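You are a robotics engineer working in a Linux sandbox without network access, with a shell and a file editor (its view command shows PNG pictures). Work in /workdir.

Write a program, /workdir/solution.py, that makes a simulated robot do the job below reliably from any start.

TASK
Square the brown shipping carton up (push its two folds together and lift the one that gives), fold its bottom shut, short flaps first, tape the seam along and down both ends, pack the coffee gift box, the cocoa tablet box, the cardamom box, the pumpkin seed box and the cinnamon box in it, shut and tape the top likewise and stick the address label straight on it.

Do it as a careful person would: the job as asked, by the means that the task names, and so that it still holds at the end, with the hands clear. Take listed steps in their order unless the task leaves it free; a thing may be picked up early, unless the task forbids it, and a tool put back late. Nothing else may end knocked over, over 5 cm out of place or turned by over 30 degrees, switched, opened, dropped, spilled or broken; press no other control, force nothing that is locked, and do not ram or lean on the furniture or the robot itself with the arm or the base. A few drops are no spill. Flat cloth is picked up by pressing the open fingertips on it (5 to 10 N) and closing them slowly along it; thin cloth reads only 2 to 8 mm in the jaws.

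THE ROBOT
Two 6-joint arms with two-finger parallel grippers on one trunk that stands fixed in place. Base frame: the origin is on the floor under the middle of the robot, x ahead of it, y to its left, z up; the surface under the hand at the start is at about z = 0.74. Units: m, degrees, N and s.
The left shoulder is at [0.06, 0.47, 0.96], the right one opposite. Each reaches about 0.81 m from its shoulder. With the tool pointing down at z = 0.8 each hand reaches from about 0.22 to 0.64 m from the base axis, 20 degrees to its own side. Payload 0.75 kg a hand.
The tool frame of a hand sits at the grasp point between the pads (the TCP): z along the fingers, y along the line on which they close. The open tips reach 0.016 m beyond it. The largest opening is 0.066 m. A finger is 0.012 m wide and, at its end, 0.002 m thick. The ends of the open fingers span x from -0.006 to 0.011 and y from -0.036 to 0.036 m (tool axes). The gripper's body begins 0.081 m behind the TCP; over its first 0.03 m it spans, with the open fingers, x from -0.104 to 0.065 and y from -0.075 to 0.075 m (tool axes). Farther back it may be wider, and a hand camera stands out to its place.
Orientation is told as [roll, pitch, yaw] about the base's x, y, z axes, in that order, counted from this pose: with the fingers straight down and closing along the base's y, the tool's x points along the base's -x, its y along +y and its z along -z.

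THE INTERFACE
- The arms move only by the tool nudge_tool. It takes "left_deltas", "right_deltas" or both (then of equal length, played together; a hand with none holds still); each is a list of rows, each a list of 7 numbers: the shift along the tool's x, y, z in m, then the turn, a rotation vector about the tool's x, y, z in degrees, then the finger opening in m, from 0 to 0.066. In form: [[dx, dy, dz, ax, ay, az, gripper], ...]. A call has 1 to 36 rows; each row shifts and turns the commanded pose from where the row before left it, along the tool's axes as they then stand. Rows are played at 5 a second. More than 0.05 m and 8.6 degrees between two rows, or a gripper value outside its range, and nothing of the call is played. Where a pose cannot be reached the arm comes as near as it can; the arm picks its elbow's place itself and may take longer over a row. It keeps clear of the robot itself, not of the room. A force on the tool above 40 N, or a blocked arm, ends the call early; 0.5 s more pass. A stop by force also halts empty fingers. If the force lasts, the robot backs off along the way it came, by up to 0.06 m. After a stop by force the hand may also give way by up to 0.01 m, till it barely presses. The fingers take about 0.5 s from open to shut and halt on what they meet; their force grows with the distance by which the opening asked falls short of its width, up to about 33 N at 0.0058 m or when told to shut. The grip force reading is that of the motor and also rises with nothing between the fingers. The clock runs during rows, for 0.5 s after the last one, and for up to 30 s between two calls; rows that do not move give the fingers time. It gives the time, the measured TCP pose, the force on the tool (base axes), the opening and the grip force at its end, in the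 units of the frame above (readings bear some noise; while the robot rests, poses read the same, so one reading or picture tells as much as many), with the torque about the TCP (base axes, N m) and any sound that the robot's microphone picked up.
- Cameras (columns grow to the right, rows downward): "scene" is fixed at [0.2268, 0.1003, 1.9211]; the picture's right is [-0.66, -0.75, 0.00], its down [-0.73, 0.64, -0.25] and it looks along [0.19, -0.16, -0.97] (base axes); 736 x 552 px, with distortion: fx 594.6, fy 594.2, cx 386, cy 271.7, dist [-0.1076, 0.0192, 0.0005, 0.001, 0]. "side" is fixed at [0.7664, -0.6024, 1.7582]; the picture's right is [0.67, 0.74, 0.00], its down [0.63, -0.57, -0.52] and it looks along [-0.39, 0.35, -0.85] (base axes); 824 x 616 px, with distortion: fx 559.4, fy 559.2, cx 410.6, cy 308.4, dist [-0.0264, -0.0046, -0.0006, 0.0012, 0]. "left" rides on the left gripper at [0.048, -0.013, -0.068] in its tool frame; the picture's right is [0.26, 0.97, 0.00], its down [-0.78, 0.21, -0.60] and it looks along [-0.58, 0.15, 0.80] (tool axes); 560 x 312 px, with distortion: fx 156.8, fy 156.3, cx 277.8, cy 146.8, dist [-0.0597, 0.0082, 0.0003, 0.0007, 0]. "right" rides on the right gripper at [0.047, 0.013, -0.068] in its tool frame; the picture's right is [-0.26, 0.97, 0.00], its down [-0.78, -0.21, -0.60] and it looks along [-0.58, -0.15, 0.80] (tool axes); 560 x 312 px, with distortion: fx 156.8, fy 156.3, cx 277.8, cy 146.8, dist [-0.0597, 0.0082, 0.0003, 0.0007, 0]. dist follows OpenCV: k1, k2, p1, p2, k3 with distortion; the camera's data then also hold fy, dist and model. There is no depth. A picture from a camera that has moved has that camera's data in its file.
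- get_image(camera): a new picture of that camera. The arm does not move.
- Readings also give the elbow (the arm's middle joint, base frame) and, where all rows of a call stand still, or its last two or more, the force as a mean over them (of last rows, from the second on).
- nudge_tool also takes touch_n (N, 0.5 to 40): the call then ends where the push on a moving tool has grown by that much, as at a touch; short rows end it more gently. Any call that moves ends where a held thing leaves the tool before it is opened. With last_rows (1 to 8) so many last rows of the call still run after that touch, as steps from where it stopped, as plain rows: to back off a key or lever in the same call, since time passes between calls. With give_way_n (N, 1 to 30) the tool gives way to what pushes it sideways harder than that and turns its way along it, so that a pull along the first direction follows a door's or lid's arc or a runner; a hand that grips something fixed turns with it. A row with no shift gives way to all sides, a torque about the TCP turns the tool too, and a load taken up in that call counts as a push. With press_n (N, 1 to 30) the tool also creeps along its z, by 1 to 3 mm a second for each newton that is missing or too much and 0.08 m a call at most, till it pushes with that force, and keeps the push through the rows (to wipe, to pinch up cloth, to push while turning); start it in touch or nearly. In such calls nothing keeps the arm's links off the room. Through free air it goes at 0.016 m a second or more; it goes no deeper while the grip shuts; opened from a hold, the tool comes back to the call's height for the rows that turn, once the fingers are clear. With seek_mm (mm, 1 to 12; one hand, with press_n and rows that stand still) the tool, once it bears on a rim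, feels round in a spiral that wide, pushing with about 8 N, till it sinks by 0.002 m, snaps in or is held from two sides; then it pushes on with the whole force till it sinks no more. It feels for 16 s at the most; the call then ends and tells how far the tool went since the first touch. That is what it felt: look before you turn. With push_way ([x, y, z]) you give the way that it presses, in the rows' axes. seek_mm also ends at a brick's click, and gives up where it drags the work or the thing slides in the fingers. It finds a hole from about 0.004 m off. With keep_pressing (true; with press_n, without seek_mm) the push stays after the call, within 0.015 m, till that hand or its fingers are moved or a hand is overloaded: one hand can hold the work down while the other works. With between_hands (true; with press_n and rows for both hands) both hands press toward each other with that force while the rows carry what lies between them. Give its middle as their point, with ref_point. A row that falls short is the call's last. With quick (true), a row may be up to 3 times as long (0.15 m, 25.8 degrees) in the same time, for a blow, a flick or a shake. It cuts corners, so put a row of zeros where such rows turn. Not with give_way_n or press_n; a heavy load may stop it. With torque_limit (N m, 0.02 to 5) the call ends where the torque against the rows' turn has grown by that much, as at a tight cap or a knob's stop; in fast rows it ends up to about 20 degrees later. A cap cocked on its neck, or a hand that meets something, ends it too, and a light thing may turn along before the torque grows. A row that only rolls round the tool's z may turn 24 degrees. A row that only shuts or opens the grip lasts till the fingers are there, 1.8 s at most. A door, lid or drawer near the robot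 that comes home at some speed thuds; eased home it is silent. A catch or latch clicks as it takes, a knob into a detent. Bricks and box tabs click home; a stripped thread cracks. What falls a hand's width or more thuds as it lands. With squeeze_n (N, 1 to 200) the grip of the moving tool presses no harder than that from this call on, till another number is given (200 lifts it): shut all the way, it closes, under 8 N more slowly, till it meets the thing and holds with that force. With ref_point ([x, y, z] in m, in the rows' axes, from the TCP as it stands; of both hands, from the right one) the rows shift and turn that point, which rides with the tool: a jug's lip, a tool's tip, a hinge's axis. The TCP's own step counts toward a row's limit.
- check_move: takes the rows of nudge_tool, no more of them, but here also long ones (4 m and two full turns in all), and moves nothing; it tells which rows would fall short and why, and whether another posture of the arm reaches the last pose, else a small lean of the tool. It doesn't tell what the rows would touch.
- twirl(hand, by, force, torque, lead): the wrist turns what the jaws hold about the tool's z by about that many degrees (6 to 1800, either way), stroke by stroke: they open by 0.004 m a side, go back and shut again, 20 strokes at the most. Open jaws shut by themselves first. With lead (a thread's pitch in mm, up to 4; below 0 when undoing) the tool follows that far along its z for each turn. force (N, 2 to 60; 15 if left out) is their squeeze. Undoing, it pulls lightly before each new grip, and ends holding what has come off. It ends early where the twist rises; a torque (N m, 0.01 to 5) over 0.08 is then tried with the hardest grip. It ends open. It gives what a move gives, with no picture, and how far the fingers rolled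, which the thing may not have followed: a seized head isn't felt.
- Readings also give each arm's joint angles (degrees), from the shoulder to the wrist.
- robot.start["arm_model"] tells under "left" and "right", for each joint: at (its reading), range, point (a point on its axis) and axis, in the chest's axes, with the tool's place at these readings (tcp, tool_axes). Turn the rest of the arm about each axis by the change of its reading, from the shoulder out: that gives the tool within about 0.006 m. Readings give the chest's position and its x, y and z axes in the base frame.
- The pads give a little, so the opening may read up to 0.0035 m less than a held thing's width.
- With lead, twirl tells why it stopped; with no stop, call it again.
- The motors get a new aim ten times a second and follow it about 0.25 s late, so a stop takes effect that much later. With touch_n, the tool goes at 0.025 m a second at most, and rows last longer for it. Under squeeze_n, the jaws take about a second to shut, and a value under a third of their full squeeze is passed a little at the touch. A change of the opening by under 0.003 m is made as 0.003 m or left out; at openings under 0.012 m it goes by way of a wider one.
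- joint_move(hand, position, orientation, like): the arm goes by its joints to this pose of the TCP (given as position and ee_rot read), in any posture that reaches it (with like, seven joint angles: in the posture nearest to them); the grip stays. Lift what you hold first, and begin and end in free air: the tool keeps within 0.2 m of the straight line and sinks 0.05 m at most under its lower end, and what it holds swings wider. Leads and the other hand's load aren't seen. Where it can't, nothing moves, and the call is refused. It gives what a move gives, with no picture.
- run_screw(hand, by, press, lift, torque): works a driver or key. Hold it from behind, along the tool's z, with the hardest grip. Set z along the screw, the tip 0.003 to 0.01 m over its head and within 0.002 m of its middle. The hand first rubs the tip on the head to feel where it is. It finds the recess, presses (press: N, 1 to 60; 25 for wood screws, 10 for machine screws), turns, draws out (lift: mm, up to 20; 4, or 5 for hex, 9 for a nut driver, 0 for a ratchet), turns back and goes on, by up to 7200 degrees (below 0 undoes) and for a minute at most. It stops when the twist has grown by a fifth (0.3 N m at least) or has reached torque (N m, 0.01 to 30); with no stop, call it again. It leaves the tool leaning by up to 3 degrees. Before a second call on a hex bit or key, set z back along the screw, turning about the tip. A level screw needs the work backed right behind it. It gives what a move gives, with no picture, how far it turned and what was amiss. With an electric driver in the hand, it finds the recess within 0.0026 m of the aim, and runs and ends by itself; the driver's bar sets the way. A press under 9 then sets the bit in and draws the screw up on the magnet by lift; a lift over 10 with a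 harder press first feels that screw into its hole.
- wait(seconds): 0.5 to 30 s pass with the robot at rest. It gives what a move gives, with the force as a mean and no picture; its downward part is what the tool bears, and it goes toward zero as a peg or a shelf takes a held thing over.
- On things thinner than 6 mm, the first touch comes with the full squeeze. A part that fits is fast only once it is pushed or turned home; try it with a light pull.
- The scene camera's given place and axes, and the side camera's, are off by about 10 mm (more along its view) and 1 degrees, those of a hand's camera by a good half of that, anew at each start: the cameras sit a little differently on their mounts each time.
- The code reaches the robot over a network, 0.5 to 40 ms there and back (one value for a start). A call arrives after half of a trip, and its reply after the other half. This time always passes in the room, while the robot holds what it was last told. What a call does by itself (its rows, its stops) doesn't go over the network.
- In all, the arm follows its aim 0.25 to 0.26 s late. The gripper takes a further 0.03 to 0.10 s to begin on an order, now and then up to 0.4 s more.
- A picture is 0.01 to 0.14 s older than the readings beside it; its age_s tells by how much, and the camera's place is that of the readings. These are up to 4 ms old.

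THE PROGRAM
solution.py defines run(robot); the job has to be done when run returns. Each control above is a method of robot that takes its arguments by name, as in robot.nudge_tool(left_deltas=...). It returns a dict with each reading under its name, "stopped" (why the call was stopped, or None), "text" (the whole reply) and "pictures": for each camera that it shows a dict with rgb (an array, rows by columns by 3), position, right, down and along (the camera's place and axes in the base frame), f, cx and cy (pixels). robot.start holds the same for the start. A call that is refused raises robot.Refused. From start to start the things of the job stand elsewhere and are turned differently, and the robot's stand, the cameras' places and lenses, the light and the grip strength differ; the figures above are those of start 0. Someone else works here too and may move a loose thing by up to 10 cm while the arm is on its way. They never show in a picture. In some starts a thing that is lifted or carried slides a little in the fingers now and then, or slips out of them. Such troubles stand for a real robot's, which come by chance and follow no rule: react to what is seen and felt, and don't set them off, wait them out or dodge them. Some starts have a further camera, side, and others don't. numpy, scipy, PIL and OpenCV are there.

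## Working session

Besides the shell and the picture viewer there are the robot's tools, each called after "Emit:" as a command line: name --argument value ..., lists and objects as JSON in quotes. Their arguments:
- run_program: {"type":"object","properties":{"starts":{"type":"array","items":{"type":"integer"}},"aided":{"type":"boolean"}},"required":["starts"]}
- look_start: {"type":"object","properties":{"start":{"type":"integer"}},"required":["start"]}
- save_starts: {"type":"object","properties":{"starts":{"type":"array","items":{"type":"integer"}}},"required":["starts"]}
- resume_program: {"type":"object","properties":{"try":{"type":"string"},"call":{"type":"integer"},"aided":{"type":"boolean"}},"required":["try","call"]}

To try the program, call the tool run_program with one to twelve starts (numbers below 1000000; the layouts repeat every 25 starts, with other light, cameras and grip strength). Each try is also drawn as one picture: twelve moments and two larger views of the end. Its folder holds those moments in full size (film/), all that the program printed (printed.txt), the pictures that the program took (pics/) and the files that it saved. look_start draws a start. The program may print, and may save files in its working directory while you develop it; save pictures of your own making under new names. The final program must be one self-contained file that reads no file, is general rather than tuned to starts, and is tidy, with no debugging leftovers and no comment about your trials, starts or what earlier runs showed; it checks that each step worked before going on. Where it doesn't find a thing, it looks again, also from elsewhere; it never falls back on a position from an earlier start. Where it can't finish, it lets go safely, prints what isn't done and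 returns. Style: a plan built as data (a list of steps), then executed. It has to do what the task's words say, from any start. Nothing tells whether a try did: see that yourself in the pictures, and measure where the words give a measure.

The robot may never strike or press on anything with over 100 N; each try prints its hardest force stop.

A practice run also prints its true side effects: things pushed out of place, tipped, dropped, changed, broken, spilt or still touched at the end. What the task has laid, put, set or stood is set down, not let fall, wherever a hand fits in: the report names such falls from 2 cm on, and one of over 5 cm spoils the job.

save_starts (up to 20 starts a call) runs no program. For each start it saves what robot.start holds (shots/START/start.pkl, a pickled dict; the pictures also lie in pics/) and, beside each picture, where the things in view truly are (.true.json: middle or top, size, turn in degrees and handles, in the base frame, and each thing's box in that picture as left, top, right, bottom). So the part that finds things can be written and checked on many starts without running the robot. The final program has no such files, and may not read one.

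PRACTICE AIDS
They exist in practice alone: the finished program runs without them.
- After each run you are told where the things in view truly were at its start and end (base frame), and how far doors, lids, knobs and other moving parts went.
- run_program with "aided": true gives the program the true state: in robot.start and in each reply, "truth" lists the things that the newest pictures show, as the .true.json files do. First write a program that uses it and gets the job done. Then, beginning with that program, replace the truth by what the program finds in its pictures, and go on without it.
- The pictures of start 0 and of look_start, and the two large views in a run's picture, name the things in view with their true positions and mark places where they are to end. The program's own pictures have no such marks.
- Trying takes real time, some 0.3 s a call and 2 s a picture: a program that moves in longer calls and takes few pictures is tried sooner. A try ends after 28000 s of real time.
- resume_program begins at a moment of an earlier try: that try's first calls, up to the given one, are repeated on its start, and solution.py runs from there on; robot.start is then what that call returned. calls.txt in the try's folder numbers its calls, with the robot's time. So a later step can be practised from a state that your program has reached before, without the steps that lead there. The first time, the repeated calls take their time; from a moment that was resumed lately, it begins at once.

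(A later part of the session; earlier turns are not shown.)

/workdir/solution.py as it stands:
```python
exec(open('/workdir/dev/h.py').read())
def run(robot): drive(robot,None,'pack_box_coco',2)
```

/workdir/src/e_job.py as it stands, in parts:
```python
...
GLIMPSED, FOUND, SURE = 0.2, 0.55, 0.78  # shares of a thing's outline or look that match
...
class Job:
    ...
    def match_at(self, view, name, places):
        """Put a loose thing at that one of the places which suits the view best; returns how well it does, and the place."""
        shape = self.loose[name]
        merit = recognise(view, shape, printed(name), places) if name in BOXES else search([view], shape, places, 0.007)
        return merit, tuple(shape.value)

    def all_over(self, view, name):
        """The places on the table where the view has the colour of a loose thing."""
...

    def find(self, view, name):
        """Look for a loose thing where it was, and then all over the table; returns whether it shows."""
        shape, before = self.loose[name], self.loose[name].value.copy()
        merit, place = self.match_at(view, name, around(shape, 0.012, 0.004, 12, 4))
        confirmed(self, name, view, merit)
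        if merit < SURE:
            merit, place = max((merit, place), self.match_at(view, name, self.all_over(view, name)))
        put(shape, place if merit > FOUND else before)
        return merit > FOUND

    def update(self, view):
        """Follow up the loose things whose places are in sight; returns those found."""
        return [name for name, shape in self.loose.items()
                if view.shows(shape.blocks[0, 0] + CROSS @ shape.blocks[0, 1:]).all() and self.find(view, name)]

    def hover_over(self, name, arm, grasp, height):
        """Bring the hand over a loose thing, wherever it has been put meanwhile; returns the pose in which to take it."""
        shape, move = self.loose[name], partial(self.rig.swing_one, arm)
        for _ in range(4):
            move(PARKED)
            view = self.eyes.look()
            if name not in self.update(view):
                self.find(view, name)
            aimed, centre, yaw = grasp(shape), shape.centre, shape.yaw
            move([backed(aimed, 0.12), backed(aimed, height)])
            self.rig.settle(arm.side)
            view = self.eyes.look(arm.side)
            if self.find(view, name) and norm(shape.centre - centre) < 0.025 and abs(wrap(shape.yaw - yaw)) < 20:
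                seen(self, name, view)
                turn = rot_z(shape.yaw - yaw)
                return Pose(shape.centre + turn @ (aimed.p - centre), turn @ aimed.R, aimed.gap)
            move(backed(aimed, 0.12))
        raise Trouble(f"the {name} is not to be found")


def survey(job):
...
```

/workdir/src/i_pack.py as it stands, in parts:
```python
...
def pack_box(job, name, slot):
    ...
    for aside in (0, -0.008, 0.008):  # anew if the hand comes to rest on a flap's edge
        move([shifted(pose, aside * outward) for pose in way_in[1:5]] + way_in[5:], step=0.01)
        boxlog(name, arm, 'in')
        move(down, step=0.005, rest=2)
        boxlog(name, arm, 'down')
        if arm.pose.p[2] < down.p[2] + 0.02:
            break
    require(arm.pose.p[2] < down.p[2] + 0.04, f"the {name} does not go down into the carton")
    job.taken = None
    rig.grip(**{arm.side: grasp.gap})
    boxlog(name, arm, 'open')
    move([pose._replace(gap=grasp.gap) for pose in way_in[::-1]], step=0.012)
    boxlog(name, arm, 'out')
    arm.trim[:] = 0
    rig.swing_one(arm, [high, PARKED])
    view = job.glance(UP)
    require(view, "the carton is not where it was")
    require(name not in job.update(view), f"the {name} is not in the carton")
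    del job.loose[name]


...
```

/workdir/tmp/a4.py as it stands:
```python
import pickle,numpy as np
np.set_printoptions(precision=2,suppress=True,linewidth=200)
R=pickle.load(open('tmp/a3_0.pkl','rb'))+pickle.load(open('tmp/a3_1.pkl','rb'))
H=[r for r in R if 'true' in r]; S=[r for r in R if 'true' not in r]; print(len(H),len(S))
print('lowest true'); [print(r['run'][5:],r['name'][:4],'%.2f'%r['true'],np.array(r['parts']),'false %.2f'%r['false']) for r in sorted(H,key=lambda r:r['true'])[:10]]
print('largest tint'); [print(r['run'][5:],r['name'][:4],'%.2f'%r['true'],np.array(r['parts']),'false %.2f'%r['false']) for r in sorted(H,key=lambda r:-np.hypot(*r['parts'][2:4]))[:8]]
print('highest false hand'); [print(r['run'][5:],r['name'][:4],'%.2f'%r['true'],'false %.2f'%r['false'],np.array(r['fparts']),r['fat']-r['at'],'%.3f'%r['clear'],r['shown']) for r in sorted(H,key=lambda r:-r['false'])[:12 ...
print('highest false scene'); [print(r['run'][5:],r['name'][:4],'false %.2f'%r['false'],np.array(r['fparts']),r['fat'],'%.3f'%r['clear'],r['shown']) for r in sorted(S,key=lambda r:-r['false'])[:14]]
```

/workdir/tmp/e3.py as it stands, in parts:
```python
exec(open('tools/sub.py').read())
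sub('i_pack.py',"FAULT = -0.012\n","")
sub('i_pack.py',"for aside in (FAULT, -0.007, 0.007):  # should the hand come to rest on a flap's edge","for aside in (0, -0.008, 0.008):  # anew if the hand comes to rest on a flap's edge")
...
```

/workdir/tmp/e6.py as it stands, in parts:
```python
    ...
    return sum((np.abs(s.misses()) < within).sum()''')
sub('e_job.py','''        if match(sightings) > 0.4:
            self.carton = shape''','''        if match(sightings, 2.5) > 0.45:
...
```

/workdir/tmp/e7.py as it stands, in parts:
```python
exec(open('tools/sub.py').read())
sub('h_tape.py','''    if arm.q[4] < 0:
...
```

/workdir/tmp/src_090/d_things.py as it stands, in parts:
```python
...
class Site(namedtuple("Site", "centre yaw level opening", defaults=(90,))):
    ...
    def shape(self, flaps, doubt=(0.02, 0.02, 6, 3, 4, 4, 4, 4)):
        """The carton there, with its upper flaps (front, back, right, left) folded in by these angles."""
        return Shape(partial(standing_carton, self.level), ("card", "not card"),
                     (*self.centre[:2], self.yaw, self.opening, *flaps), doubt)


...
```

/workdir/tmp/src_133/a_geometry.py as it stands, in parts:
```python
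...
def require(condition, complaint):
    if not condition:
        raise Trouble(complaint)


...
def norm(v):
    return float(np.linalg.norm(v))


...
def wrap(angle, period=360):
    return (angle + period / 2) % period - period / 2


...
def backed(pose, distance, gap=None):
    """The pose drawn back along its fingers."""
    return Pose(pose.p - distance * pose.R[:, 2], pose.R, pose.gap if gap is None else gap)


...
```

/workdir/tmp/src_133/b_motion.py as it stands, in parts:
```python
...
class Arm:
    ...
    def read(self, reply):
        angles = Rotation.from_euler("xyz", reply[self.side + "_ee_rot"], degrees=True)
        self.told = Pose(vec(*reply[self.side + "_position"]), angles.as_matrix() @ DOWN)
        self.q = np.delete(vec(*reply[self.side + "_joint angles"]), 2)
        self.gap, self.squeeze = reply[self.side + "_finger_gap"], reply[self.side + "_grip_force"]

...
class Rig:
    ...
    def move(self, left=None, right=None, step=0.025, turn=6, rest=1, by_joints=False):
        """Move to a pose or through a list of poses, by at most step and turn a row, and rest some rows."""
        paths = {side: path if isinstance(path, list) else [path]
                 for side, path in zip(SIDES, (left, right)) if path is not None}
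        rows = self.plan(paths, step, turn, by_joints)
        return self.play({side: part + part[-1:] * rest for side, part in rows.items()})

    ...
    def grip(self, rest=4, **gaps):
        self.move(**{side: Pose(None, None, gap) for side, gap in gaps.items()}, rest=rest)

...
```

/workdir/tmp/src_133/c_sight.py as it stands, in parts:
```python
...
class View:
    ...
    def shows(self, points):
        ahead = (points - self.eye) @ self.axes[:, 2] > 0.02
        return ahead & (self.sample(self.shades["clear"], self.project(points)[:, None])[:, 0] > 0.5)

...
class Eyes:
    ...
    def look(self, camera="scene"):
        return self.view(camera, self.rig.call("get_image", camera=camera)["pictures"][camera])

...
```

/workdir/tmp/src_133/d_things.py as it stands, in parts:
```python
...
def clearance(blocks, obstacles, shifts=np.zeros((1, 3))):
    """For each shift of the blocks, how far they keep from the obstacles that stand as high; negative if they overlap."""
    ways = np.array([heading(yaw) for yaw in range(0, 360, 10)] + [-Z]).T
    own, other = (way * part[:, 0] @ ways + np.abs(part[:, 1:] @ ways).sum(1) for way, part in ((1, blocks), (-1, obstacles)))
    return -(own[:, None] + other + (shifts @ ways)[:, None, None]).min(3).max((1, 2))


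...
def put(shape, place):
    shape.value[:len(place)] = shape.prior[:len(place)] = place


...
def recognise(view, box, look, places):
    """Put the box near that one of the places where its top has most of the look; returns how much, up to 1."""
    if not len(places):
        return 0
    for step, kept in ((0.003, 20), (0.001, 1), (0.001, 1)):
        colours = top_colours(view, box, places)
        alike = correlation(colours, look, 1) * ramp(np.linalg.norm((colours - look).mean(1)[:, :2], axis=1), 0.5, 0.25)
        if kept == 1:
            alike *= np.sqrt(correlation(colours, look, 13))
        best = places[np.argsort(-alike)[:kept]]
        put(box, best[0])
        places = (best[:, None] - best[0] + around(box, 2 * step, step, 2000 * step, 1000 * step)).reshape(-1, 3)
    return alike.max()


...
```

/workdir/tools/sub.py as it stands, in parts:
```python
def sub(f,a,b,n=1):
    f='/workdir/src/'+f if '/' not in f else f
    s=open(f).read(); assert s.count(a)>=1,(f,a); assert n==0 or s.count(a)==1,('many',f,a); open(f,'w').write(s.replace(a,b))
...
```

```bash
cd /workdir && cp -r src tmp/src_137 && python - <<'E'
exec(open('tools/sub.py').read())
sub('d_things.py',"axis=1), 0.5, 0.25)","axis=1), 0.6, 0.35)")
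sub('e_job.py','''    def find(self, view, name):
        """Look for a loose thing where it was, and then all over the table; returns whether it shows."""''','''    def find(self, view, name, least=FOUND):
        """Look for a loose thing where it was, and then all over the table beside the carton; returns whether it shows."""''')
sub('e_job.py','''            merit, place = max((merit, place), self.match_at(view, name, self.all_over(view, name)))
        put(shape, place if merit > FOUND else before)
        return merit > FOUND
''','''            rival, elsewhere = self.match_at(view, name, self.all_over(view, name))
            if rival > merit + 0.1 and clearance(shape.blocks, self.carton.blocks)[0] > -0.025:
                merit, place = rival, elsewhere
        put(shape, place if merit > least else before)
        return merit > least
''')
sub('e_job.py','''            if self.find(view, name) and norm(shape.centre - centre) < 0.025 and abs(wrap(shape.yaw - yaw)) < 20:
''','''            found = self.find(view, name)
            if found and norm(shape.centre - centre) < 0.025 and abs(wrap(shape.yaw - yaw)) < 20:
''')
sub('e_job.py','''            move(backed(aimed, 0.12))
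        raise''','''            move(backed(aimed, 0.12))
            if not found:
                self.find(self.eyes.look(arm.side), name)
        raise''')
sub('i_pack.py','''    job.taken = None
    rig.grip(**{arm.side: grasp.gap})
''','''    job.taken, held_to_the_end = None, abs(arm.gap - size[1]) < 0.006
    rig.grip(**{arm.side: grasp.gap})
''')
sub('i_pack.py','''    require(name not in job.update(view), f"the {name} is not in the carton")''','''    require(not job.find(view, name, SURE if held_to_the_end else FOUND), f"the {name} is not in the carton")''')
E
sed -n 1,40p src/k_fallen.py | head -80; (OMP_NUM_THREADS=1 timeout 560 python tmp/a3.py 0 & OMP_NUM_THREADS=1 timeout 560 python tmp/a3.py 1 & wait) 2>&1 | tail; python tmp/a4.py
```

```text
# --------------------------------------------------------------------------- things that have fallen

def find_fallen_gun(job, rests):
    """The gun in that one of the ways of coming to rest which shows best, from above and from the right hand."""
    arm, views, guns = job.rig.right, [job.eyes.look()], [on_table(fallen_gun, *rest) for rest in 2 * rests]
    inside = grid([1], *[(-0.7, 0, 0.7)] * 3)

    def merit(gun):
        share = search(views, gun, around(gun, 0.04, 0.005, 20, 4), 0.005)
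        return share * np.prod([evidence(view, "red", inside @ gun.blocks[:1]) for view in views])

    for gun, yaw in zip(guns, np.repeat((0, 180), len(rests))):
        cores = inside @ gun.blocks - gun.centre
        signs = ("red", cores[0]), ("not table", np.vstack(cores)[::7]), ("table", np.vstack([cores[0] + 0.06 * Y, cores[0] - 0.06 * Y]))
        spots = spots_of(views[0], job.all_but("tape gun"), job.near_edge, "red", gun.blocks[0, 0, 2], 0.96)
        places = turned(spots[spots[:, 1] < 0.2], yaw + np.arange(-90, 90, 6))
        if len(places):
            put(gun, places[np.argmax(sum(evidence(views[0], colour, laid(points, places)) for colour, points in signs))])
    reel = flat(max(guns, key=merit).blocks[-1, 0])
    job.rig.swing(right=Pose(reel - 0.08 * unit(reel - flat(arm.shoulder)) + Z, DOWN, OPEN))
    views.append(job.eyes.look("right"))
    merits = [*map(merit, guns)]
    gun = guns[np.argmax(merits)]
    gun.spread[3:] = 5, 4, 0.01  # it may be propped up on something
    fit([(view, gun) for view in views], [gun], (8, 4, 3))
    fallenlog(job, 'gun', views, guns, merits)
    require(max(merits) > 0.05, "the tape gun is not to be found")
    return gun


def shove(job, top, way):
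    """Press on that point of a thing with the fingers shut, and draw them by the way; returns whether it was felt."""
    rig, pose = job.rig, tips_at(top - 0.02 * Z, DOWN, 0)
    rig.swing(right=[shifted(pose, 0.14 * Z), shifted(pose, 0.05 * Z)])
    rig.settle("right")
    rig.move(right=pose, step=0.008)
    gunlog('pressed')
    felt = rig.right.lag[2] > 0.006
341 311
lowest true
121_start3004 coco 0.67 [ 0.84  0.64 -0.05  0.11 -0.  ] false 0.44
127_start4003 coco 0.68 [ 0.8   0.71 -0.01  0.02 -0.07] false 0.40
121_start3003 coco 0.68 [ 0.8   0.72  0.02 -0.03 -0.1 ] false 0.44
127_start4006 coco 0.68 [ 0.81  0.7  -0.05  0.07 -0.1 ] false 0.42
130_start4017 coco 0.69 [ 0.86  0.63 -0.04  0.08 -0.04] false 0.50
117_start23 coco 0.70 [ 0.83  0.71 -0.02  0.05 -0.09] false 0.41
127_start4004 coco 0.70 [ 0.86  0.67 -0.04  0.07  0.04] false 0.46
117_start23 coff 0.70 [ 0.85  0.69  0.02 -0.27 -0.48] false 0.59
130_start4023 coco 0.70 [ 0.82  0.73 -0.03  0.08 -0.06] false 0.40
116_start17 coco 0.70 [ 0.87  0.65 -0.08  0.07 -0.02] false 0.53
largest tint
138_start6023 coff 0.76 [ 0.9   0.71  0.04 -0.31 -0.51] false 0.64
138_start6023 coff 0.75 [ 0.89  0.72  0.03 -0.31 -0.51] false 0.63
116_start4 cinn 0.86 [ 0.93  0.86 -0.26  0.07 -0.13] false 0.13
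117_start23 coff 0.70 [ 0.85  0.69  0.02 -0.27 -0.48] false 0.59
121_start3023 coff 0.73 [ 0.86  0.72  0.04 -0.25 -0.42] false 0.60
130_start4023 coff 0.74 [ 0.87  0.72  0.03 -0.24 -0.48] false 0.59
121_start3010 cinn 0.76 [ 0.88  0.76  0.2  -0.14 -0.29] false 0.17
136_start5014 cinn 0.75 [ 0.85  0.77  0.16 -0.16 -0.26] false 0.12
highest false hand
127_start4009 coff 0.87 false 0.70 [ 0.81  0.75 -0.02 -0.02 -0.56] [  0.05  -0.   179.94] 0.110 False
136_start5006 coff 0.84 false 0.69 [ 0.81  0.72 -0.11  0.03 -0.17] [ -0.05  -0.04 180.03] 0.299 False
127_start4006 coff 0.83 false 0.69 [ 0.81  0.71 -0.1   0.07 -0.11] [ -0.05  -0.04 183.78] 0.292 False
121_start3006 coff 0.85 false 0.66 [ 0.79  0.7  -0.11  0.03 -0.1 ] [ -0.04  -0.04 181.04] 0.293 False
127_start4007 coco 0.76 false 0.64 [ 0.72  0.78 -0.16  0.17  0.05] [  0.01   0.   451.41] 0.043 True
138_start6023 coff 0.76 false 0.64 [ 0.85  0.56 -0.1  -0.02 -0.43] [ -0.06  -0.02 177.63] 0.040 False
128_start4007 coco 0.78 false 0.63 [ 0.71  0.78 -0.17  0.17  0.07] [  0.01   0.   452.41] 0.043 True
138_start6023 coff 0.75 false 0.63 [ 0.84  0.55 -0.1  -0.01 -0.41] [ -0.06  -0.02 177.63] 0.040 False
129_start4007 coco 0.72 false 0.62 [ 0.72  0.75 -0.16  0.16  0.03] [  0.01   0.   452.41] 0.040 True
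130_start4013 coco 0.86 false 0.60 [ 0.69  0.77 -0.1   0.12  0.21] [  0.01  -0.01 447.03] 0.247 True
116_start13 coco 0.86 false 0.60 [ 0.69  0.76 -0.11  0.13  0.2 ] [  0.01  -0.01 447.43] 0.239 True
121_start3023 coff 0.73 false 0.60 [ 0.83  0.52 -0.1   0.05 -0.35] [ -0.06  -0.02 180.57] 0.048 False
highest false scene
121_start3020 coff false 0.53 [ 0.68  0.6   0.04  0.06 -0.83] [  0.4   -0.08 247.  ] -0.058 True
116_start11 pump false 0.47 [ 0.76  0.39  0.17  0.13 -0.26] [ 0.73 -0.04 47.  ] 0.180 True
136_start5002 coco false 0.45 [ 0.59  0.58 -0.22  0.16  0.2 ] [  0.7    0.01 174.  ] 0.099 True
118_start5 coff false 0.45 [ 0.64  0.49  0.31  0.06 -0.48] [ 0.59 -0.59 90.  ] 0.429 True
130_start4013 coff false 0.45 [ 0.67  0.45  0.15  0.3  -0.7 ] [  0.58   0.15 299.  ] 0.066 True
130_start4016 coco false 0.45 [ 0.68  0.43 -0.04  0.01 -0.27] [  0.38  -0.52 296.  ] 0.362 False
116_start13 pump false 0.45 [ 0.8   0.31  0.06  0.25 -0.5 ] [  0.56  -0.08 334.  ] 0.015 True
136_start4020 coco false 0.44 [ 0.57  0.6  -0.23  0.18  0.2 ] [  0.73  -0.06 180.  ] 0.150 True
127_start4002 coco false 0.44 [ 0.64  0.48 -0.22  0.18  0.15] [  0.68   0.01 175.  ] 0.086 True
130_start4020 coco false 0.44 [ 0.57  0.6  -0.23  0.18  0.18] [  0.73  -0.06 181.  ] 0.149 True
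127_start4004 pump false 0.44 [ 0.74  0.36  0.16  0.14 -0.32] [ 0.71 -0.03 31.  ] 0.133 True
117_start7 pump false 0.44 [ 0.73  0.36  0.25 -0.07 -0.79] [  0.54  -0.38 110.  ] 0.207 True
121_start3020 coco false 0.44 [ 0.57  0.58 -0.22  0.18  0.17] [  0.73  -0.07 181.  ] 0.155 True
136_start5014 coco false 0.44 [ 0.57  0.59 -0.23  0.18  0.22] [  0.74  -0.11 181.  ] 0.172 True
```

```bash
cd /workdir && python tools/build.py && wc -l solution.py
```

```text
undefined set()
unused set()
unread attributes set()
2130 lines; longest 142
2129 solution.py
```

Emit:
run_program --starts '[6019,6023,6001,6003,6005,6007,6009,6010,6012,6015,6017,6018]'

```text
start 6019: the program ran to its end; ended at 1058 s after 445 calls; force stops 0; side effects: none; picture: runs/139_start6019/film.png
truly, at the start (base frame, m): brown shipping carton middle [0.475, 0.089, 0.742], turned -85.0 degrees; coffee gift box middle [0.527, 0.46, 0.76], turned -98.0 degrees; brown shipping carton inside top [0.43, 0.085, 0.828], turned -85.0 degrees; cocoa tablet box middle [0.446, 0.326, 0.758], turned 78.0 degrees; cardamom box middle [0.361, 0.478, 0.755], turned -12.0 degrees; pumpkin seed box middle [0.347, -0.441, 0.756], turned -52.0 degrees; cinnamon box middle [0.464, -0.55, 0.754], turned -140.0 degrees; address label middle [0.656, 0.28, 0.815], turned -91.0 degrees; brown shipping carton back bottom flap middle [0.397, -0.089, 0.752], turned to 0.0 degrees (shut 90.0, open 0.0); brown shipping carton back wall middle [0.491, -0.08, 0.752], turned to 178.0 degrees (shut 90.0, open 0.0); brown shipping carton front bottom flap middle [0.381, 0.08, 0.742], turned to 0.0 degrees (shut 90.0, open 0.0); brown shipping carton left bottom flap middle [0.382, 0.115, 0.749],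 turned to 0.0 degrees (shut 90.0, open 0.0); brown shipping carton left wall middle [0.471, 0.124, 0.749], turned to 2.0 degrees (shut 90.0, open 0.0); brown shipping carton back top flap middle [0.584, -0.071, 0.752], turned to 0.0 degrees (shut 90.0, open 0.0); red tape gun middle [0.513, -0.29, 0.769], turned -9.0 degrees; brown shipping carton front top flap middle [0.568, 0.098, 0.742], turned to 0.0 degrees (shut 90.0, open 0.0)
truly, at the end (base frame, m): brown shipping carton middle [0.398, -0.139, 0.792], turned 157.0 degrees; coffee gift box middle [0.472, -0.13, 0.767], turned 73.0 degrees; brown shipping carton inside top [0.432, -0.059, 0.748], turned 157.0 degrees; cocoa tablet box middle [0.365, -0.082, 0.765], turned 69.0 degrees; cardamom box middle [0.406, -0.004, 0.762], turned -112.0 degrees; pumpkin seed box middle [0.501, -0.038, 0.763], turned 71.0 degrees; cinnamon box middle [0.495, -0.052, 0.793], turned 75.0 degrees; address label middle [0.454, -0.024, 0.845], turned -112.0 degrees
truly, parts that move: brown shipping carton back bottom flap turns from 90 (shut) to 0 (open) degrees: 0 at the start, -4.9 to 90.3 on the way, 90 at the end; brown shipping carton back wall turns from 90 (shut) to 0 (open) degrees: 178 at the start, 45 to 178 on the way, 88 at the end; brown shipping carton front bottom flap turns from 90 (shut) to 0 (open) degrees: 0 at the start, -1.2 to 90.3 on the way, 90 at the end; brown shipping carton left bottom flap turns from 90 (shut) to 0 (open) degrees: 0 at the start, -0.7 to 172 on the way, 89.7 at the end; brown shipping carton left wall turns from 90 (shut) to 0 (open) degrees: 2 at the start, 2 to 135 on the way, 92 at the end; brown shipping carton back top flap turns from 90 (shut) to 0 (open) degrees: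 0 at the start, -1.4 to 90.3 on the way, 90.2 at the end; brown shipping carton front top flap turns from 90 (shut) to 0 (open) degrees: 0 at the start, -6 to 90.3 on the way, 90.1 at the end; brown shipping carton left top flap turns from 90 (shut) to 0 (open) degrees: 0 at the start, -1.4 to 106 on the way, 89.9 at the end
The carton is packed, taped and labelled.

start 6023: the program ran to its end; ended at 1132 s after 488 calls; force stops 0; side effects: none; picture: runs/139_start6023/film.png
truly, at the start (base frame, m): coffee gift box middle [0.448, 0.207, 0.76], turned 108.0 degrees; brown shipping carton inside top [0.425, 0.015, 0.828], turned -90.0 degrees; cocoa tablet box middle [0.479, 0.324, 0.758], turned 45.0 degrees; cardamom box middle [0.384, 0.423, 0.755], turned -172.0 degrees; pumpkin seed box middle [0.338, -0.568, 0.756], turned 60.0 degrees; cinnamon box middle [0.554, -0.558, 0.754], turned -162.0 degrees; address label middle [0.58, 0.26, 0.815], turned -90.0 degrees; brown shipping carton back bottom flap middle [0.376, -0.155, 0.752], turned to 0.0 degrees (shut 90.0, open 0.0); brown shipping carton right bottom flap middle [0.38, -0.19, 0.745], turned to -0.0 degrees (shut 90.0, open 0.0); brown shipping carton back wall middle [0.47, -0.155, 0.752], turned to 178.0 degrees (shut 90.0, open 0.0); brown shipping carton front bottom flap middle [0.376, 0.015, 0.742], turned to 0.0 degrees (shut 90.0, open 0.0); brown shipping carton right wall middle [0.47, -0.19, 0.745], turned to 2.0 degrees (shut 90.0, open 0.0); brown shipping carton left bottom flap middle [0.38, 0.05, 0.749], turned to 0.0 degrees (shut 90.0, open 0.0); brown shipping carton left wall middle [0.47, 0.05, 0.749], turned to 2.0 degrees (shut 90.0, open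 0.0); brown shipping carton back top flap middle [0.564, -0.155, 0.752], turned to 0.0 degrees (shut 90.0, open 0.0); brown shipping carton right top flap middle [0.56, -0.19, 0.745], turned to -0.0 degrees (shut 90.0, open 0.0)
truly, at the end (base frame, m): brown shipping carton middle [0.387, -0.126, 0.792], turned 159.0 degrees; coffee gift box middle [0.455, -0.108, 0.767], turned 65.0 degrees; brown shipping carton inside top [0.418, -0.045, 0.748], turned 159.0 degrees; cocoa tablet box middle [0.351, -0.069, 0.765], turned -110.0 degrees; cardamom box middle [0.394, 0.007, 0.762], turned -110.0 degrees; pumpkin seed box middle [0.491, -0.018, 0.763], turned -111.0 degrees; cinnamon box middle [0.488, -0.026, 0.793], turned -110.0 degrees; address label middle [0.436, -0.007, 0.845], turned -111.0 degrees
truly, parts that move: brown shipping carton back bottom flap turns from 90 (shut) to 0 (open) degrees: 0 at the start, -5.6 to 90.3 on the way, 90 at the end; brown shipping carton right bottom flap turns from 90 (shut) to 0 (open) degrees: -0 at the start, -0 to 172 on the way, 89.7 at the end; brown shipping carton back wall turns from 90 (shut) to 0 (open) degrees: 178 at the start, 45 to 178 on the way, 88 at the end; brown shipping carton front bottom flap turns from 90 (shut) to 0 (open) degrees: 0 at the start, -0.9 to 90.3 on the way, 90 at the end; brown shipping carton right wall turns from 90 (shut) to 0 (open) degrees: 2 at the start, 2 to 135 on the way, 92 at the end; brown shipping carton left bottom flap turns from 90 (shut) to 0 (open) degrees: 0 at the start, 0 to 172 on the way, 89.7 at the end; brown shipping carton left wall turns from 90 (shut) to 0 (open) degrees: 2 at the start, 2 to 135 on the way, 92 at the end; brown shipping carton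 back top flap turns from 90 (shut) to 0 (open) degrees: 0 at the start, -2 to 90.3 on the way, 90.3 at the end
The carton is packed, taped and labelled.

start 6001: the program ran to its end; ended at 1104 s after 485 calls; force stops 0; side effects: none; picture: runs/139_start6001/film.png
truly, at the start (base frame, m): coffee gift box middle [0.525, 0.216, 0.76], turned -79.0 degrees; brown shipping carton inside top [0.396, 0.017, 0.828], turned -90.0 degrees; cocoa tablet box middle [0.59, 0.426, 0.758], turned 82.0 degrees; cardamom box middle [0.403, 0.319, 0.755], turned 40.0 degrees; pumpkin seed box middle [0.46, -0.545, 0.756], turned 85.0 degrees; cinnamon box middle [0.633, -0.53, 0.754], turned -90.0 degrees; address label middle [0.705, 0.259, 0.815], turned -93.0 degrees; brown shipping carton back bottom flap middle [0.346, -0.153, 0.752], turned to 0.0 degrees (shut 90.0, open 0.0); brown shipping carton left bottom flap middle [0.351, 0.052, 0.749], turned to 0.0 degrees (shut 90.0, open 0.0); brown shipping carton right bottom flap middle [0.35, -0.188, 0.745], turned to -0.0 degrees (shut 90.0, open 0.0); brown shipping carton back wall middle [0.44, -0.153, 0.752], turned to 178.0 degrees (shut 90.0, open 0.0); brown shipping carton front bottom flap middle [0.347, 0.017, 0.742], turned to 0.0 degrees (shut 90.0, open 0.0); brown shipping carton left wall middle [0.441, 0.052, 0.749], turned to 2.0 degrees (shut 90.0, open 0.0); brown shipping carton right wall middle [0.44, -0.189, 0.745], turned to 2.0 degrees (shut 90.0, open 0.0); brown shipping carton left top flap middle [0.531, 0.051, 0.749], turned to 0.0 degrees (shut 90.0, open 0.0); brown shipping carton back top flap middle [0.534, -0.154, 0.752], turned to 0.0 degrees (shut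 90.0, open 0.0)
truly, at the end (base frame, m): brown shipping carton middle [0.382, -0.134, 0.792], turned 162.0 degrees; coffee gift box middle [0.455, -0.117, 0.767], turned -106.0 degrees; brown shipping carton inside top [0.41, -0.052, 0.748], turned 162.0 degrees; cocoa tablet box middle [0.345, -0.078, 0.765], turned 71.0 degrees; cardamom box middle [0.387, 0.0, 0.762], turned 72.0 degrees; pumpkin seed box middle [0.482, -0.031, 0.763], turned -110.0 degrees; cinnamon box middle [0.481, -0.041, 0.793], turned -108.0 degrees; address label middle [0.425, -0.019, 0.845], turned -108.0 degrees
truly, parts that move: brown shipping carton back bottom flap turns from 90 (shut) to 0 (open) degrees: 0 at the start, -8.3 to 90.4 on the way, 90 at the end; brown shipping carton left bottom flap turns from 90 (shut) to 0 (open) degrees: 0 at the start, -0.6 to 172 on the way, 89.8 at the end; brown shipping carton right bottom flap turns from 90 (shut) to 0 (open) degrees: -0 at the start, -0 to 172 on the way, 89.8 at the end; brown shipping carton back wall turns from 90 (shut) to 0 (open) degrees: 178 at the start, 45 to 178 on the way, 88 at the end; brown shipping carton front bottom flap turns from 90 (shut) to 0 (open) degrees: 0 at the start, 0 to 90.3 on the way, 90 at the end; brown shipping carton left wall turns from 90 (shut) to 0 (open) degrees: 2 at the start, 2 to 135 on the way, 92 at the end; brown shipping carton right wall turns from 90 (shut) to 0 (open) degrees: 2 at the start, 2 to 135 on the way, 92 at the end; brown shipping carton left top flap turns from 90 (shut) to 0 (open) degrees: 0 at the start, -1.3 to 106.6 on the way, 90 at the end
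The carton is packed, taped and labelled.

start 6003: the program ran to its end; ended at 1115 s after 481 calls; force stops 0; side effects: none; picture: runs/139_start6003/film.png
truly, at the start (base frame, m): coffee gift box middle [0.33, 0.209, 0.76], turned 105.0 degrees; brown shipping carton inside top [0.425, 0.015, 0.828], turned -90.0 degrees; cocoa tablet box middle [0.479, 0.252, 0.758], turned -159.0 degrees; cardamom box middle [0.404, 0.396, 0.755], turned 61.0 degrees; pumpkin seed box middle [0.425, -0.576, 0.756], turned 176.0 degrees; cinnamon box middle [0.587, -0.537, 0.754], turned 99.0 degrees; address label middle [0.58, 0.26, 0.815], turned -90.0 degrees; brown shipping carton back bottom flap middle [0.376, -0.155, 0.752], turned to 0.0 degrees (shut 90.0, open 0.0); brown shipping carton right bottom flap middle [0.38, -0.19, 0.745], turned to -0.0 degrees (shut 90.0, open 0.0); brown shipping carton back wall middle [0.47, -0.155, 0.752], turned to 178.0 degrees (shut 90.0, open 0.0); brown shipping carton front bottom flap middle [0.376, 0.015, 0.742], turned to 0.0 degrees (shut 90.0, open 0.0); brown shipping carton right wall middle [0.47, -0.19, 0.745], turned to 2.0 degrees (shut 90.0, open 0.0); brown shipping carton left bottom flap middle [0.38, 0.05, 0.749], turned to 0.0 degrees (shut 90.0, open 0.0); brown shipping carton left wall middle [0.47, 0.05, 0.749], turned to 2.0 degrees (shut 90.0, open 0.0); brown shipping carton back top flap middle [0.564, -0.155, 0.752], turned to 0.0 degrees (shut 90.0, open 0.0); brown shipping carton right top flap middle [0.56, -0.19, 0.745], turned to -0.0 degrees (shut 90.0, open 0.0)
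truly, at the end (base frame, m): brown shipping carton middle [0.394, -0.138, 0.792], turned 157.0 degrees; coffee gift box middle [0.462, -0.124, 0.767], turned -112.0 degrees; brown shipping carton inside top [0.428, -0.058, 0.748], turned 157.0 degrees; cocoa tablet box middle [0.358, -0.08, 0.765], turned 69.0 degrees; cardamom box middle [0.401, 0.0, 0.762], turned 70.0 degrees; pumpkin seed box middle [0.5, -0.038, 0.763], turned 68.0 degrees; cinnamon box middle [0.495, -0.048, 0.793], turned 72.0 degrees; address label middle [0.45, -0.024, 0.845], turned -113.0 degrees
truly, parts that move: brown shipping carton back bottom flap turns from 90 (shut) to 0 (open) degrees: 0 at the start, -6.7 to 90.3 on the way, 90 at the end; brown shipping carton right bottom flap turns from 90 (shut) to 0 (open) degrees: -0 at the start, -0 to 172 on the way, 89.8 at the end; brown shipping carton back wall turns from 90 (shut) to 0 (open) degrees: 178 at the start, 45 to 178 on the way, 87.9 at the end; brown shipping carton front bottom flap turns from 90 (shut) to 0 (open) degrees: 0 at the start, -1.4 to 90.3 on the way, 90 at the end; brown shipping carton right wall turns from 90 (shut) to 0 (open) degrees: 2 at the start, 2 to 135 on the way, 92.1 at the end; brown shipping carton left bottom flap turns from 90 (shut) to 0 (open) degrees: 0 at the start, 0 to 172 on the way, 89.7 at the end; brown shipping carton left wall turns from 90 (shut) to 0 (open) degrees: 2 at the start, 2 to 135 on the way, 92.1 at the end; brown shipping carton back top flap turns from 90 (shut) to 0 (open) degrees: 0 at the start, -0.6 to 90.3 on the way, 90.3 at the end
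The carton is packed, taped and labelled.

start 6005: the program ran to its end; ended at 1071 s after 462 calls; force stops 0; side effects: none; picture: runs/139_start6005/film.png
truly, at the start (base frame, m): coffee gift box middle [0.571, 0.541, 0.76], turned -14.0 degrees; brown shipping carton inside top [0.454, 0.152, 0.828], turned -87.0 degrees; cocoa tablet box middle [0.489, 0.349, 0.758], turned 142.0 degrees; cardamom box middle [0.39, 0.556, 0.755], turned 162.0 degrees; pumpkin seed box middle [0.459, -0.443, 0.756], turned 77.0 degrees; cinnamon box middle [0.622, -0.407, 0.754], turned 111.0 degrees; address label middle [0.63, 0.41, 0.815], turned -90.0 degrees; brown shipping carton left bottom flap middle [0.407, 0.185, 0.749], turned to 0.0 degrees (shut 90.0, open 0.0); brown shipping carton left wall middle [0.497, 0.189, 0.749], turned to 2.0 degrees (shut 90.0, open 0.0); brown shipping carton back bottom flap middle [0.412, -0.02, 0.752], turned to 0.0 degrees (shut 90.0, open 0.0); brown shipping carton front bottom flap middle [0.404, 0.15, 0.742], turned to 0.0 degrees (shut 90.0, open 0.0); brown shipping carton right bottom flap middle [0.417, -0.055, 0.745], turned to -0.0 degrees (shut 90.0, open 0.0); brown shipping carton left top flap middle [0.587, 0.193, 0.749], turned to 0.0 degrees (shut 90.0, open 0.0); label feeder middle [0.656, 0.41, 0.777], turned -90.0 degrees; brown shipping carton back wall middle [0.506, -0.016, 0.752], turned to 178.0 degrees (shut 90.0, open 0.0); brown shipping carton front top flap middle [0.592, 0.158, 0.742], turned to 0.0 degrees (shut 90.0, open 0.0)
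truly, at the end (base frame, m): brown shipping carton middle [0.363, -0.129, 0.792], turned 157.0 degrees; coffee gift box middle [0.432, -0.123, 0.767], turned 66.0 degrees; brown shipping carton inside top [0.397, -0.049, 0.748], turned 157.0 degrees; cocoa tablet box middle [0.328, -0.07, 0.765], turned 67.0 degrees; cardamom box middle [0.375, 0.005, 0.762], turned 66.0 degrees; pumpkin seed box middle [0.471, -0.03, 0.763], turned -116.0 degrees; cinnamon box middle [0.464, -0.044, 0.793], turned 69.0 degrees; address label middle [0.415, -0.012, 0.845], turned -114.0 degrees
truly, parts that move: brown shipping carton left bottom flap turns from 90 (shut) to 0 (open) degrees: 0 at the start, -1.3 to 172 on the way, 89.8 at the end; brown shipping carton left wall turns from 90 (shut) to 0 (open) degrees: 2 at the start, 2 to 135 on the way, 92 at the end; brown shipping carton back bottom flap turns from 90 (shut) to 0 (open) degrees: 0 at the start, -4.3 to 90.3 on the way, 90 at the end; brown shipping carton front bottom flap turns from 90 (shut) to 0 (open) degrees: 0 at the start, -1.7 to 90.3 on the way, 90 at the end; brown shipping carton right bottom flap turns from 90 (shut) to 0 (open) degrees: -0 at the start, -2.2 to 172 on the way, 89.7 at the end; brown shipping carton left top flap turns from 90 (shut) to 0 (open) degrees: 0 at the start, -1.2 to 107.9 on the way, 90 at the end; brown shipping carton back wall turns from 90 (shut) to 0 (open) degrees: 178 at the start, 45 to 178 on the way, 88 at the end; brown shipping carton front top flap turns from 90 (shut) to 0 (open) degrees: 0 at the start, -6.9 to 90.3 on the way, 90.1 at the end
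The carton is packed, taped and labelled.

start 6007: the program ran to its end; ended at 1137 s after 493 calls; force stops 0; side effects: none; picture: runs/139_start6007/film.png
truly, at the start (base frame, m): coffee gift box middle [0.415, 0.403, 0.76], turned 98.0 degrees; brown shipping carton inside top [0.475, -0.035, 0.828], turned -90.0 degrees; cocoa tablet box middle [0.387, 0.152, 0.758], turned -13.0 degrees; cardamom box middle [0.532, 0.147, 0.755], turned -8.0 degrees; pumpkin seed box middle [0.389, -0.602, 0.756], turned -172.0 degrees; cinnamon box middle [0.543, -0.609, 0.754], turned -14.0 degrees; address label middle [0.63, 0.21, 0.815], turned -90.0 degrees; brown shipping carton back bottom flap middle [0.426, -0.205, 0.752], turned to 0.0 degrees (shut 90.0, open 0.0); brown shipping carton front bottom flap middle [0.426, -0.035, 0.742], turned to 0.0 degrees (shut 90.0, open 0.0); brown shipping carton right bottom flap middle [0.43, -0.24, 0.745], turned to -0.0 degrees (shut 90.0, open 0.0); brown shipping carton left bottom flap middle [0.43, 0.0, 0.749], turned to 0.0 degrees (shut 90.0, open 0.0); brown shipping carton back wall middle [0.52, -0.205, 0.752], turned to 178.0 degrees (shut 90.0, open 0.0); brown shipping carton right wall middle [0.52, -0.24, 0.745], turned to 2.0 degrees (shut 90.0, open 0.0); brown shipping carton left wall middle [0.52, 0.0, 0.749], turned to 2.0 degrees (shut 90.0, open 0.0); brown shipping carton back top flap middle [0.614, -0.205, 0.752], turned to 0.0 degrees (shut 90.0, open 0.0); brown shipping carton right top flap middle [0.61, -0.24, 0.745], turned to -0.0 degrees (shut 90.0, open 0.0)
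truly, at the end (base frame, m): brown shipping carton middle [0.4, -0.144, 0.792], turned 161.0 degrees; coffee gift box middle [0.466, -0.127, 0.767], turned -110.0 degrees; brown shipping carton inside top [0.428, -0.062, 0.748], turned 161.0 degrees; cocoa tablet box middle [0.355, -0.089, 0.765], turned -109.0 degrees; cardamom box middle [0.403, -0.014, 0.762], turned 71.0 degrees; pumpkin seed box middle [0.5, -0.037, 0.763], turned 71.0 degrees; cinnamon box middle [0.49, -0.054, 0.793], turned 72.0 degrees; address label middle [0.447, -0.027, 0.845], turned -108.0 degrees
truly, parts that move: brown shipping carton back bottom flap turns from 90 (shut) to 0 (open) degrees: 0 at the start, -6.1 to 90.3 on the way, 90 at the end; brown shipping carton front bottom flap turns from 90 (shut) to 0 (open) degrees: 0 at the start, -2.7 to 90.3 on the way, 90 at the end; brown shipping carton right bottom flap turns from 90 (shut) to 0 (open) degrees: -0 at the start, -0.5 to 172 on the way, 89.8 at the end; brown shipping carton left bottom flap turns from 90 (shut) to 0 (open) degrees: 0 at the start, -2.2 to 168 on the way, 89.7 at the end; brown shipping carton back wall turns from 90 (shut) to 0 (open) degrees: 178 at the start, 45 to 178 on the way, 87.9 at the end; brown shipping carton right wall turns from 90 (shut) to 0 (open) degrees: 2 at the start, 2 to 135 on the way, 92.1 at the end; brown shipping carton left wall turns from 90 (shut) to 0 (open) degrees: 2 at the start, 2 to 135 on the way, 92 at the end; brown shipping carton back top flap turns from 90 (shut) to 0 (open) degrees: 0 at the start, 0 to 90.3 on the way, 90.3 at the end
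The carton is packed, taped and labelled.

start 6009: the program ran to its end; ended at 1111 s after 492 calls; force stops 0; side effects: none; picture: runs/139_start6009/film.png
truly, at the start (base frame, m): coffee gift box middle [0.457, 0.217, 0.76], turned -97.0 degrees; brown shipping carton inside top [0.451, 0.034, 0.828], turned -86.0 degrees; cocoa tablet box middle [0.35, 0.36, 0.758], turned -121.0 degrees; cardamom box middle [0.465, 0.361, 0.755], turned -113.0 degrees; pumpkin seed box middle [0.416, -0.477, 0.756], turned 152.0 degrees; cinnamon box middle [0.621, -0.513, 0.754], turned -39.0 degrees; address label middle [0.582, 0.353, 0.815], turned -72.0 degrees; brown shipping carton left bottom flap middle [0.404, 0.066, 0.749], turned to 0.0 degrees (shut 90.0, open 0.0); brown shipping carton back bottom flap middle [0.413, -0.138, 0.752], turned to 0.0 degrees (shut 90.0, open 0.0); brown shipping carton left wall middle [0.494, 0.072, 0.749], turned to 2.0 degrees (shut 90.0, open 0.0); brown shipping carton right bottom flap middle [0.419, -0.173, 0.745], turned to -0.0 degrees (shut 90.0, open 0.0); brown shipping carton front bottom flap middle [0.402, 0.031, 0.742], turned to 0.0 degrees (shut 90.0, open 0.0); brown shipping carton back wall middle [0.507, -0.132, 0.752], turned to 178.0 degrees (shut 90.0, open 0.0); brown shipping carton right wall middle [0.509, -0.168, 0.745], turned to 2.0 degrees (shut 90.0, open 0.0); brown shipping carton left top flap middle [0.584, 0.078, 0.749], turned to 0.0 degrees (shut 90.0, open 0.0); brown shipping carton front top flap middle [0.59, 0.043, 0.742], turned to 0.0 degrees (shut 90.0, open 0.0)
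truly, at the end (base frame, m): brown shipping carton middle [0.379, -0.127, 0.792], turned 157.0 degrees; coffee gift box middle [0.454, -0.118, 0.767], turned -109.0 degrees; brown shipping carton inside top [0.412, -0.047, 0.748], turned 157.0 degrees; cocoa tablet box middle [0.349, -0.068, 0.765], turned -114.0 degrees; cardamom box middle [0.386, 0.016, 0.762], turned -112.0 degrees; pumpkin seed box middle [0.478, -0.027, 0.763], turned -115.0 degrees; cinnamon box middle [0.473, -0.03, 0.793], turned -112.0 degrees; address label middle [0.433, -0.013, 0.845], turned -112.0 degrees
truly, parts that move: brown shipping carton left bottom flap turns from 90 (shut) to 0 (open) degrees: 0 at the start, -0.4 to 172 on the way, 89.7 at the end; brown shipping carton back bottom flap turns from 90 (shut) to 0 (open) degrees: 0 at the start, -6.2 to 90.3 on the way, 90 at the end; brown shipping carton left wall turns from 90 (shut) to 0 (open) degrees: 2 at the start, 2 to 135 on the way, 92 at the end; brown shipping carton right bottom flap turns from 90 (shut) to 0 (open) degrees: -0 at the start, -0.4 to 172 on the way, 89.8 at the end; brown shipping carton front bottom flap turns from 90 (shut) to 0 (open) degrees: 0 at the start, -0.7 to 90.3 on the way, 90 at the end; brown shipping carton back wall turns from 90 (shut) to 0 (open) degrees: 178 at the start, 45 to 178 on the way, 88 at the end; brown shipping carton right wall turns from 90 (shut) to 0 (open) degrees: 2 at the start, 2 to 135 on the way, 92 at the end; brown shipping carton left top flap turns from 90 (shut) to 0 (open) degrees: 0 at the start, -1.3 to 109.4 on the way, 90 at the end
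The carton is packed, taped and labelled.

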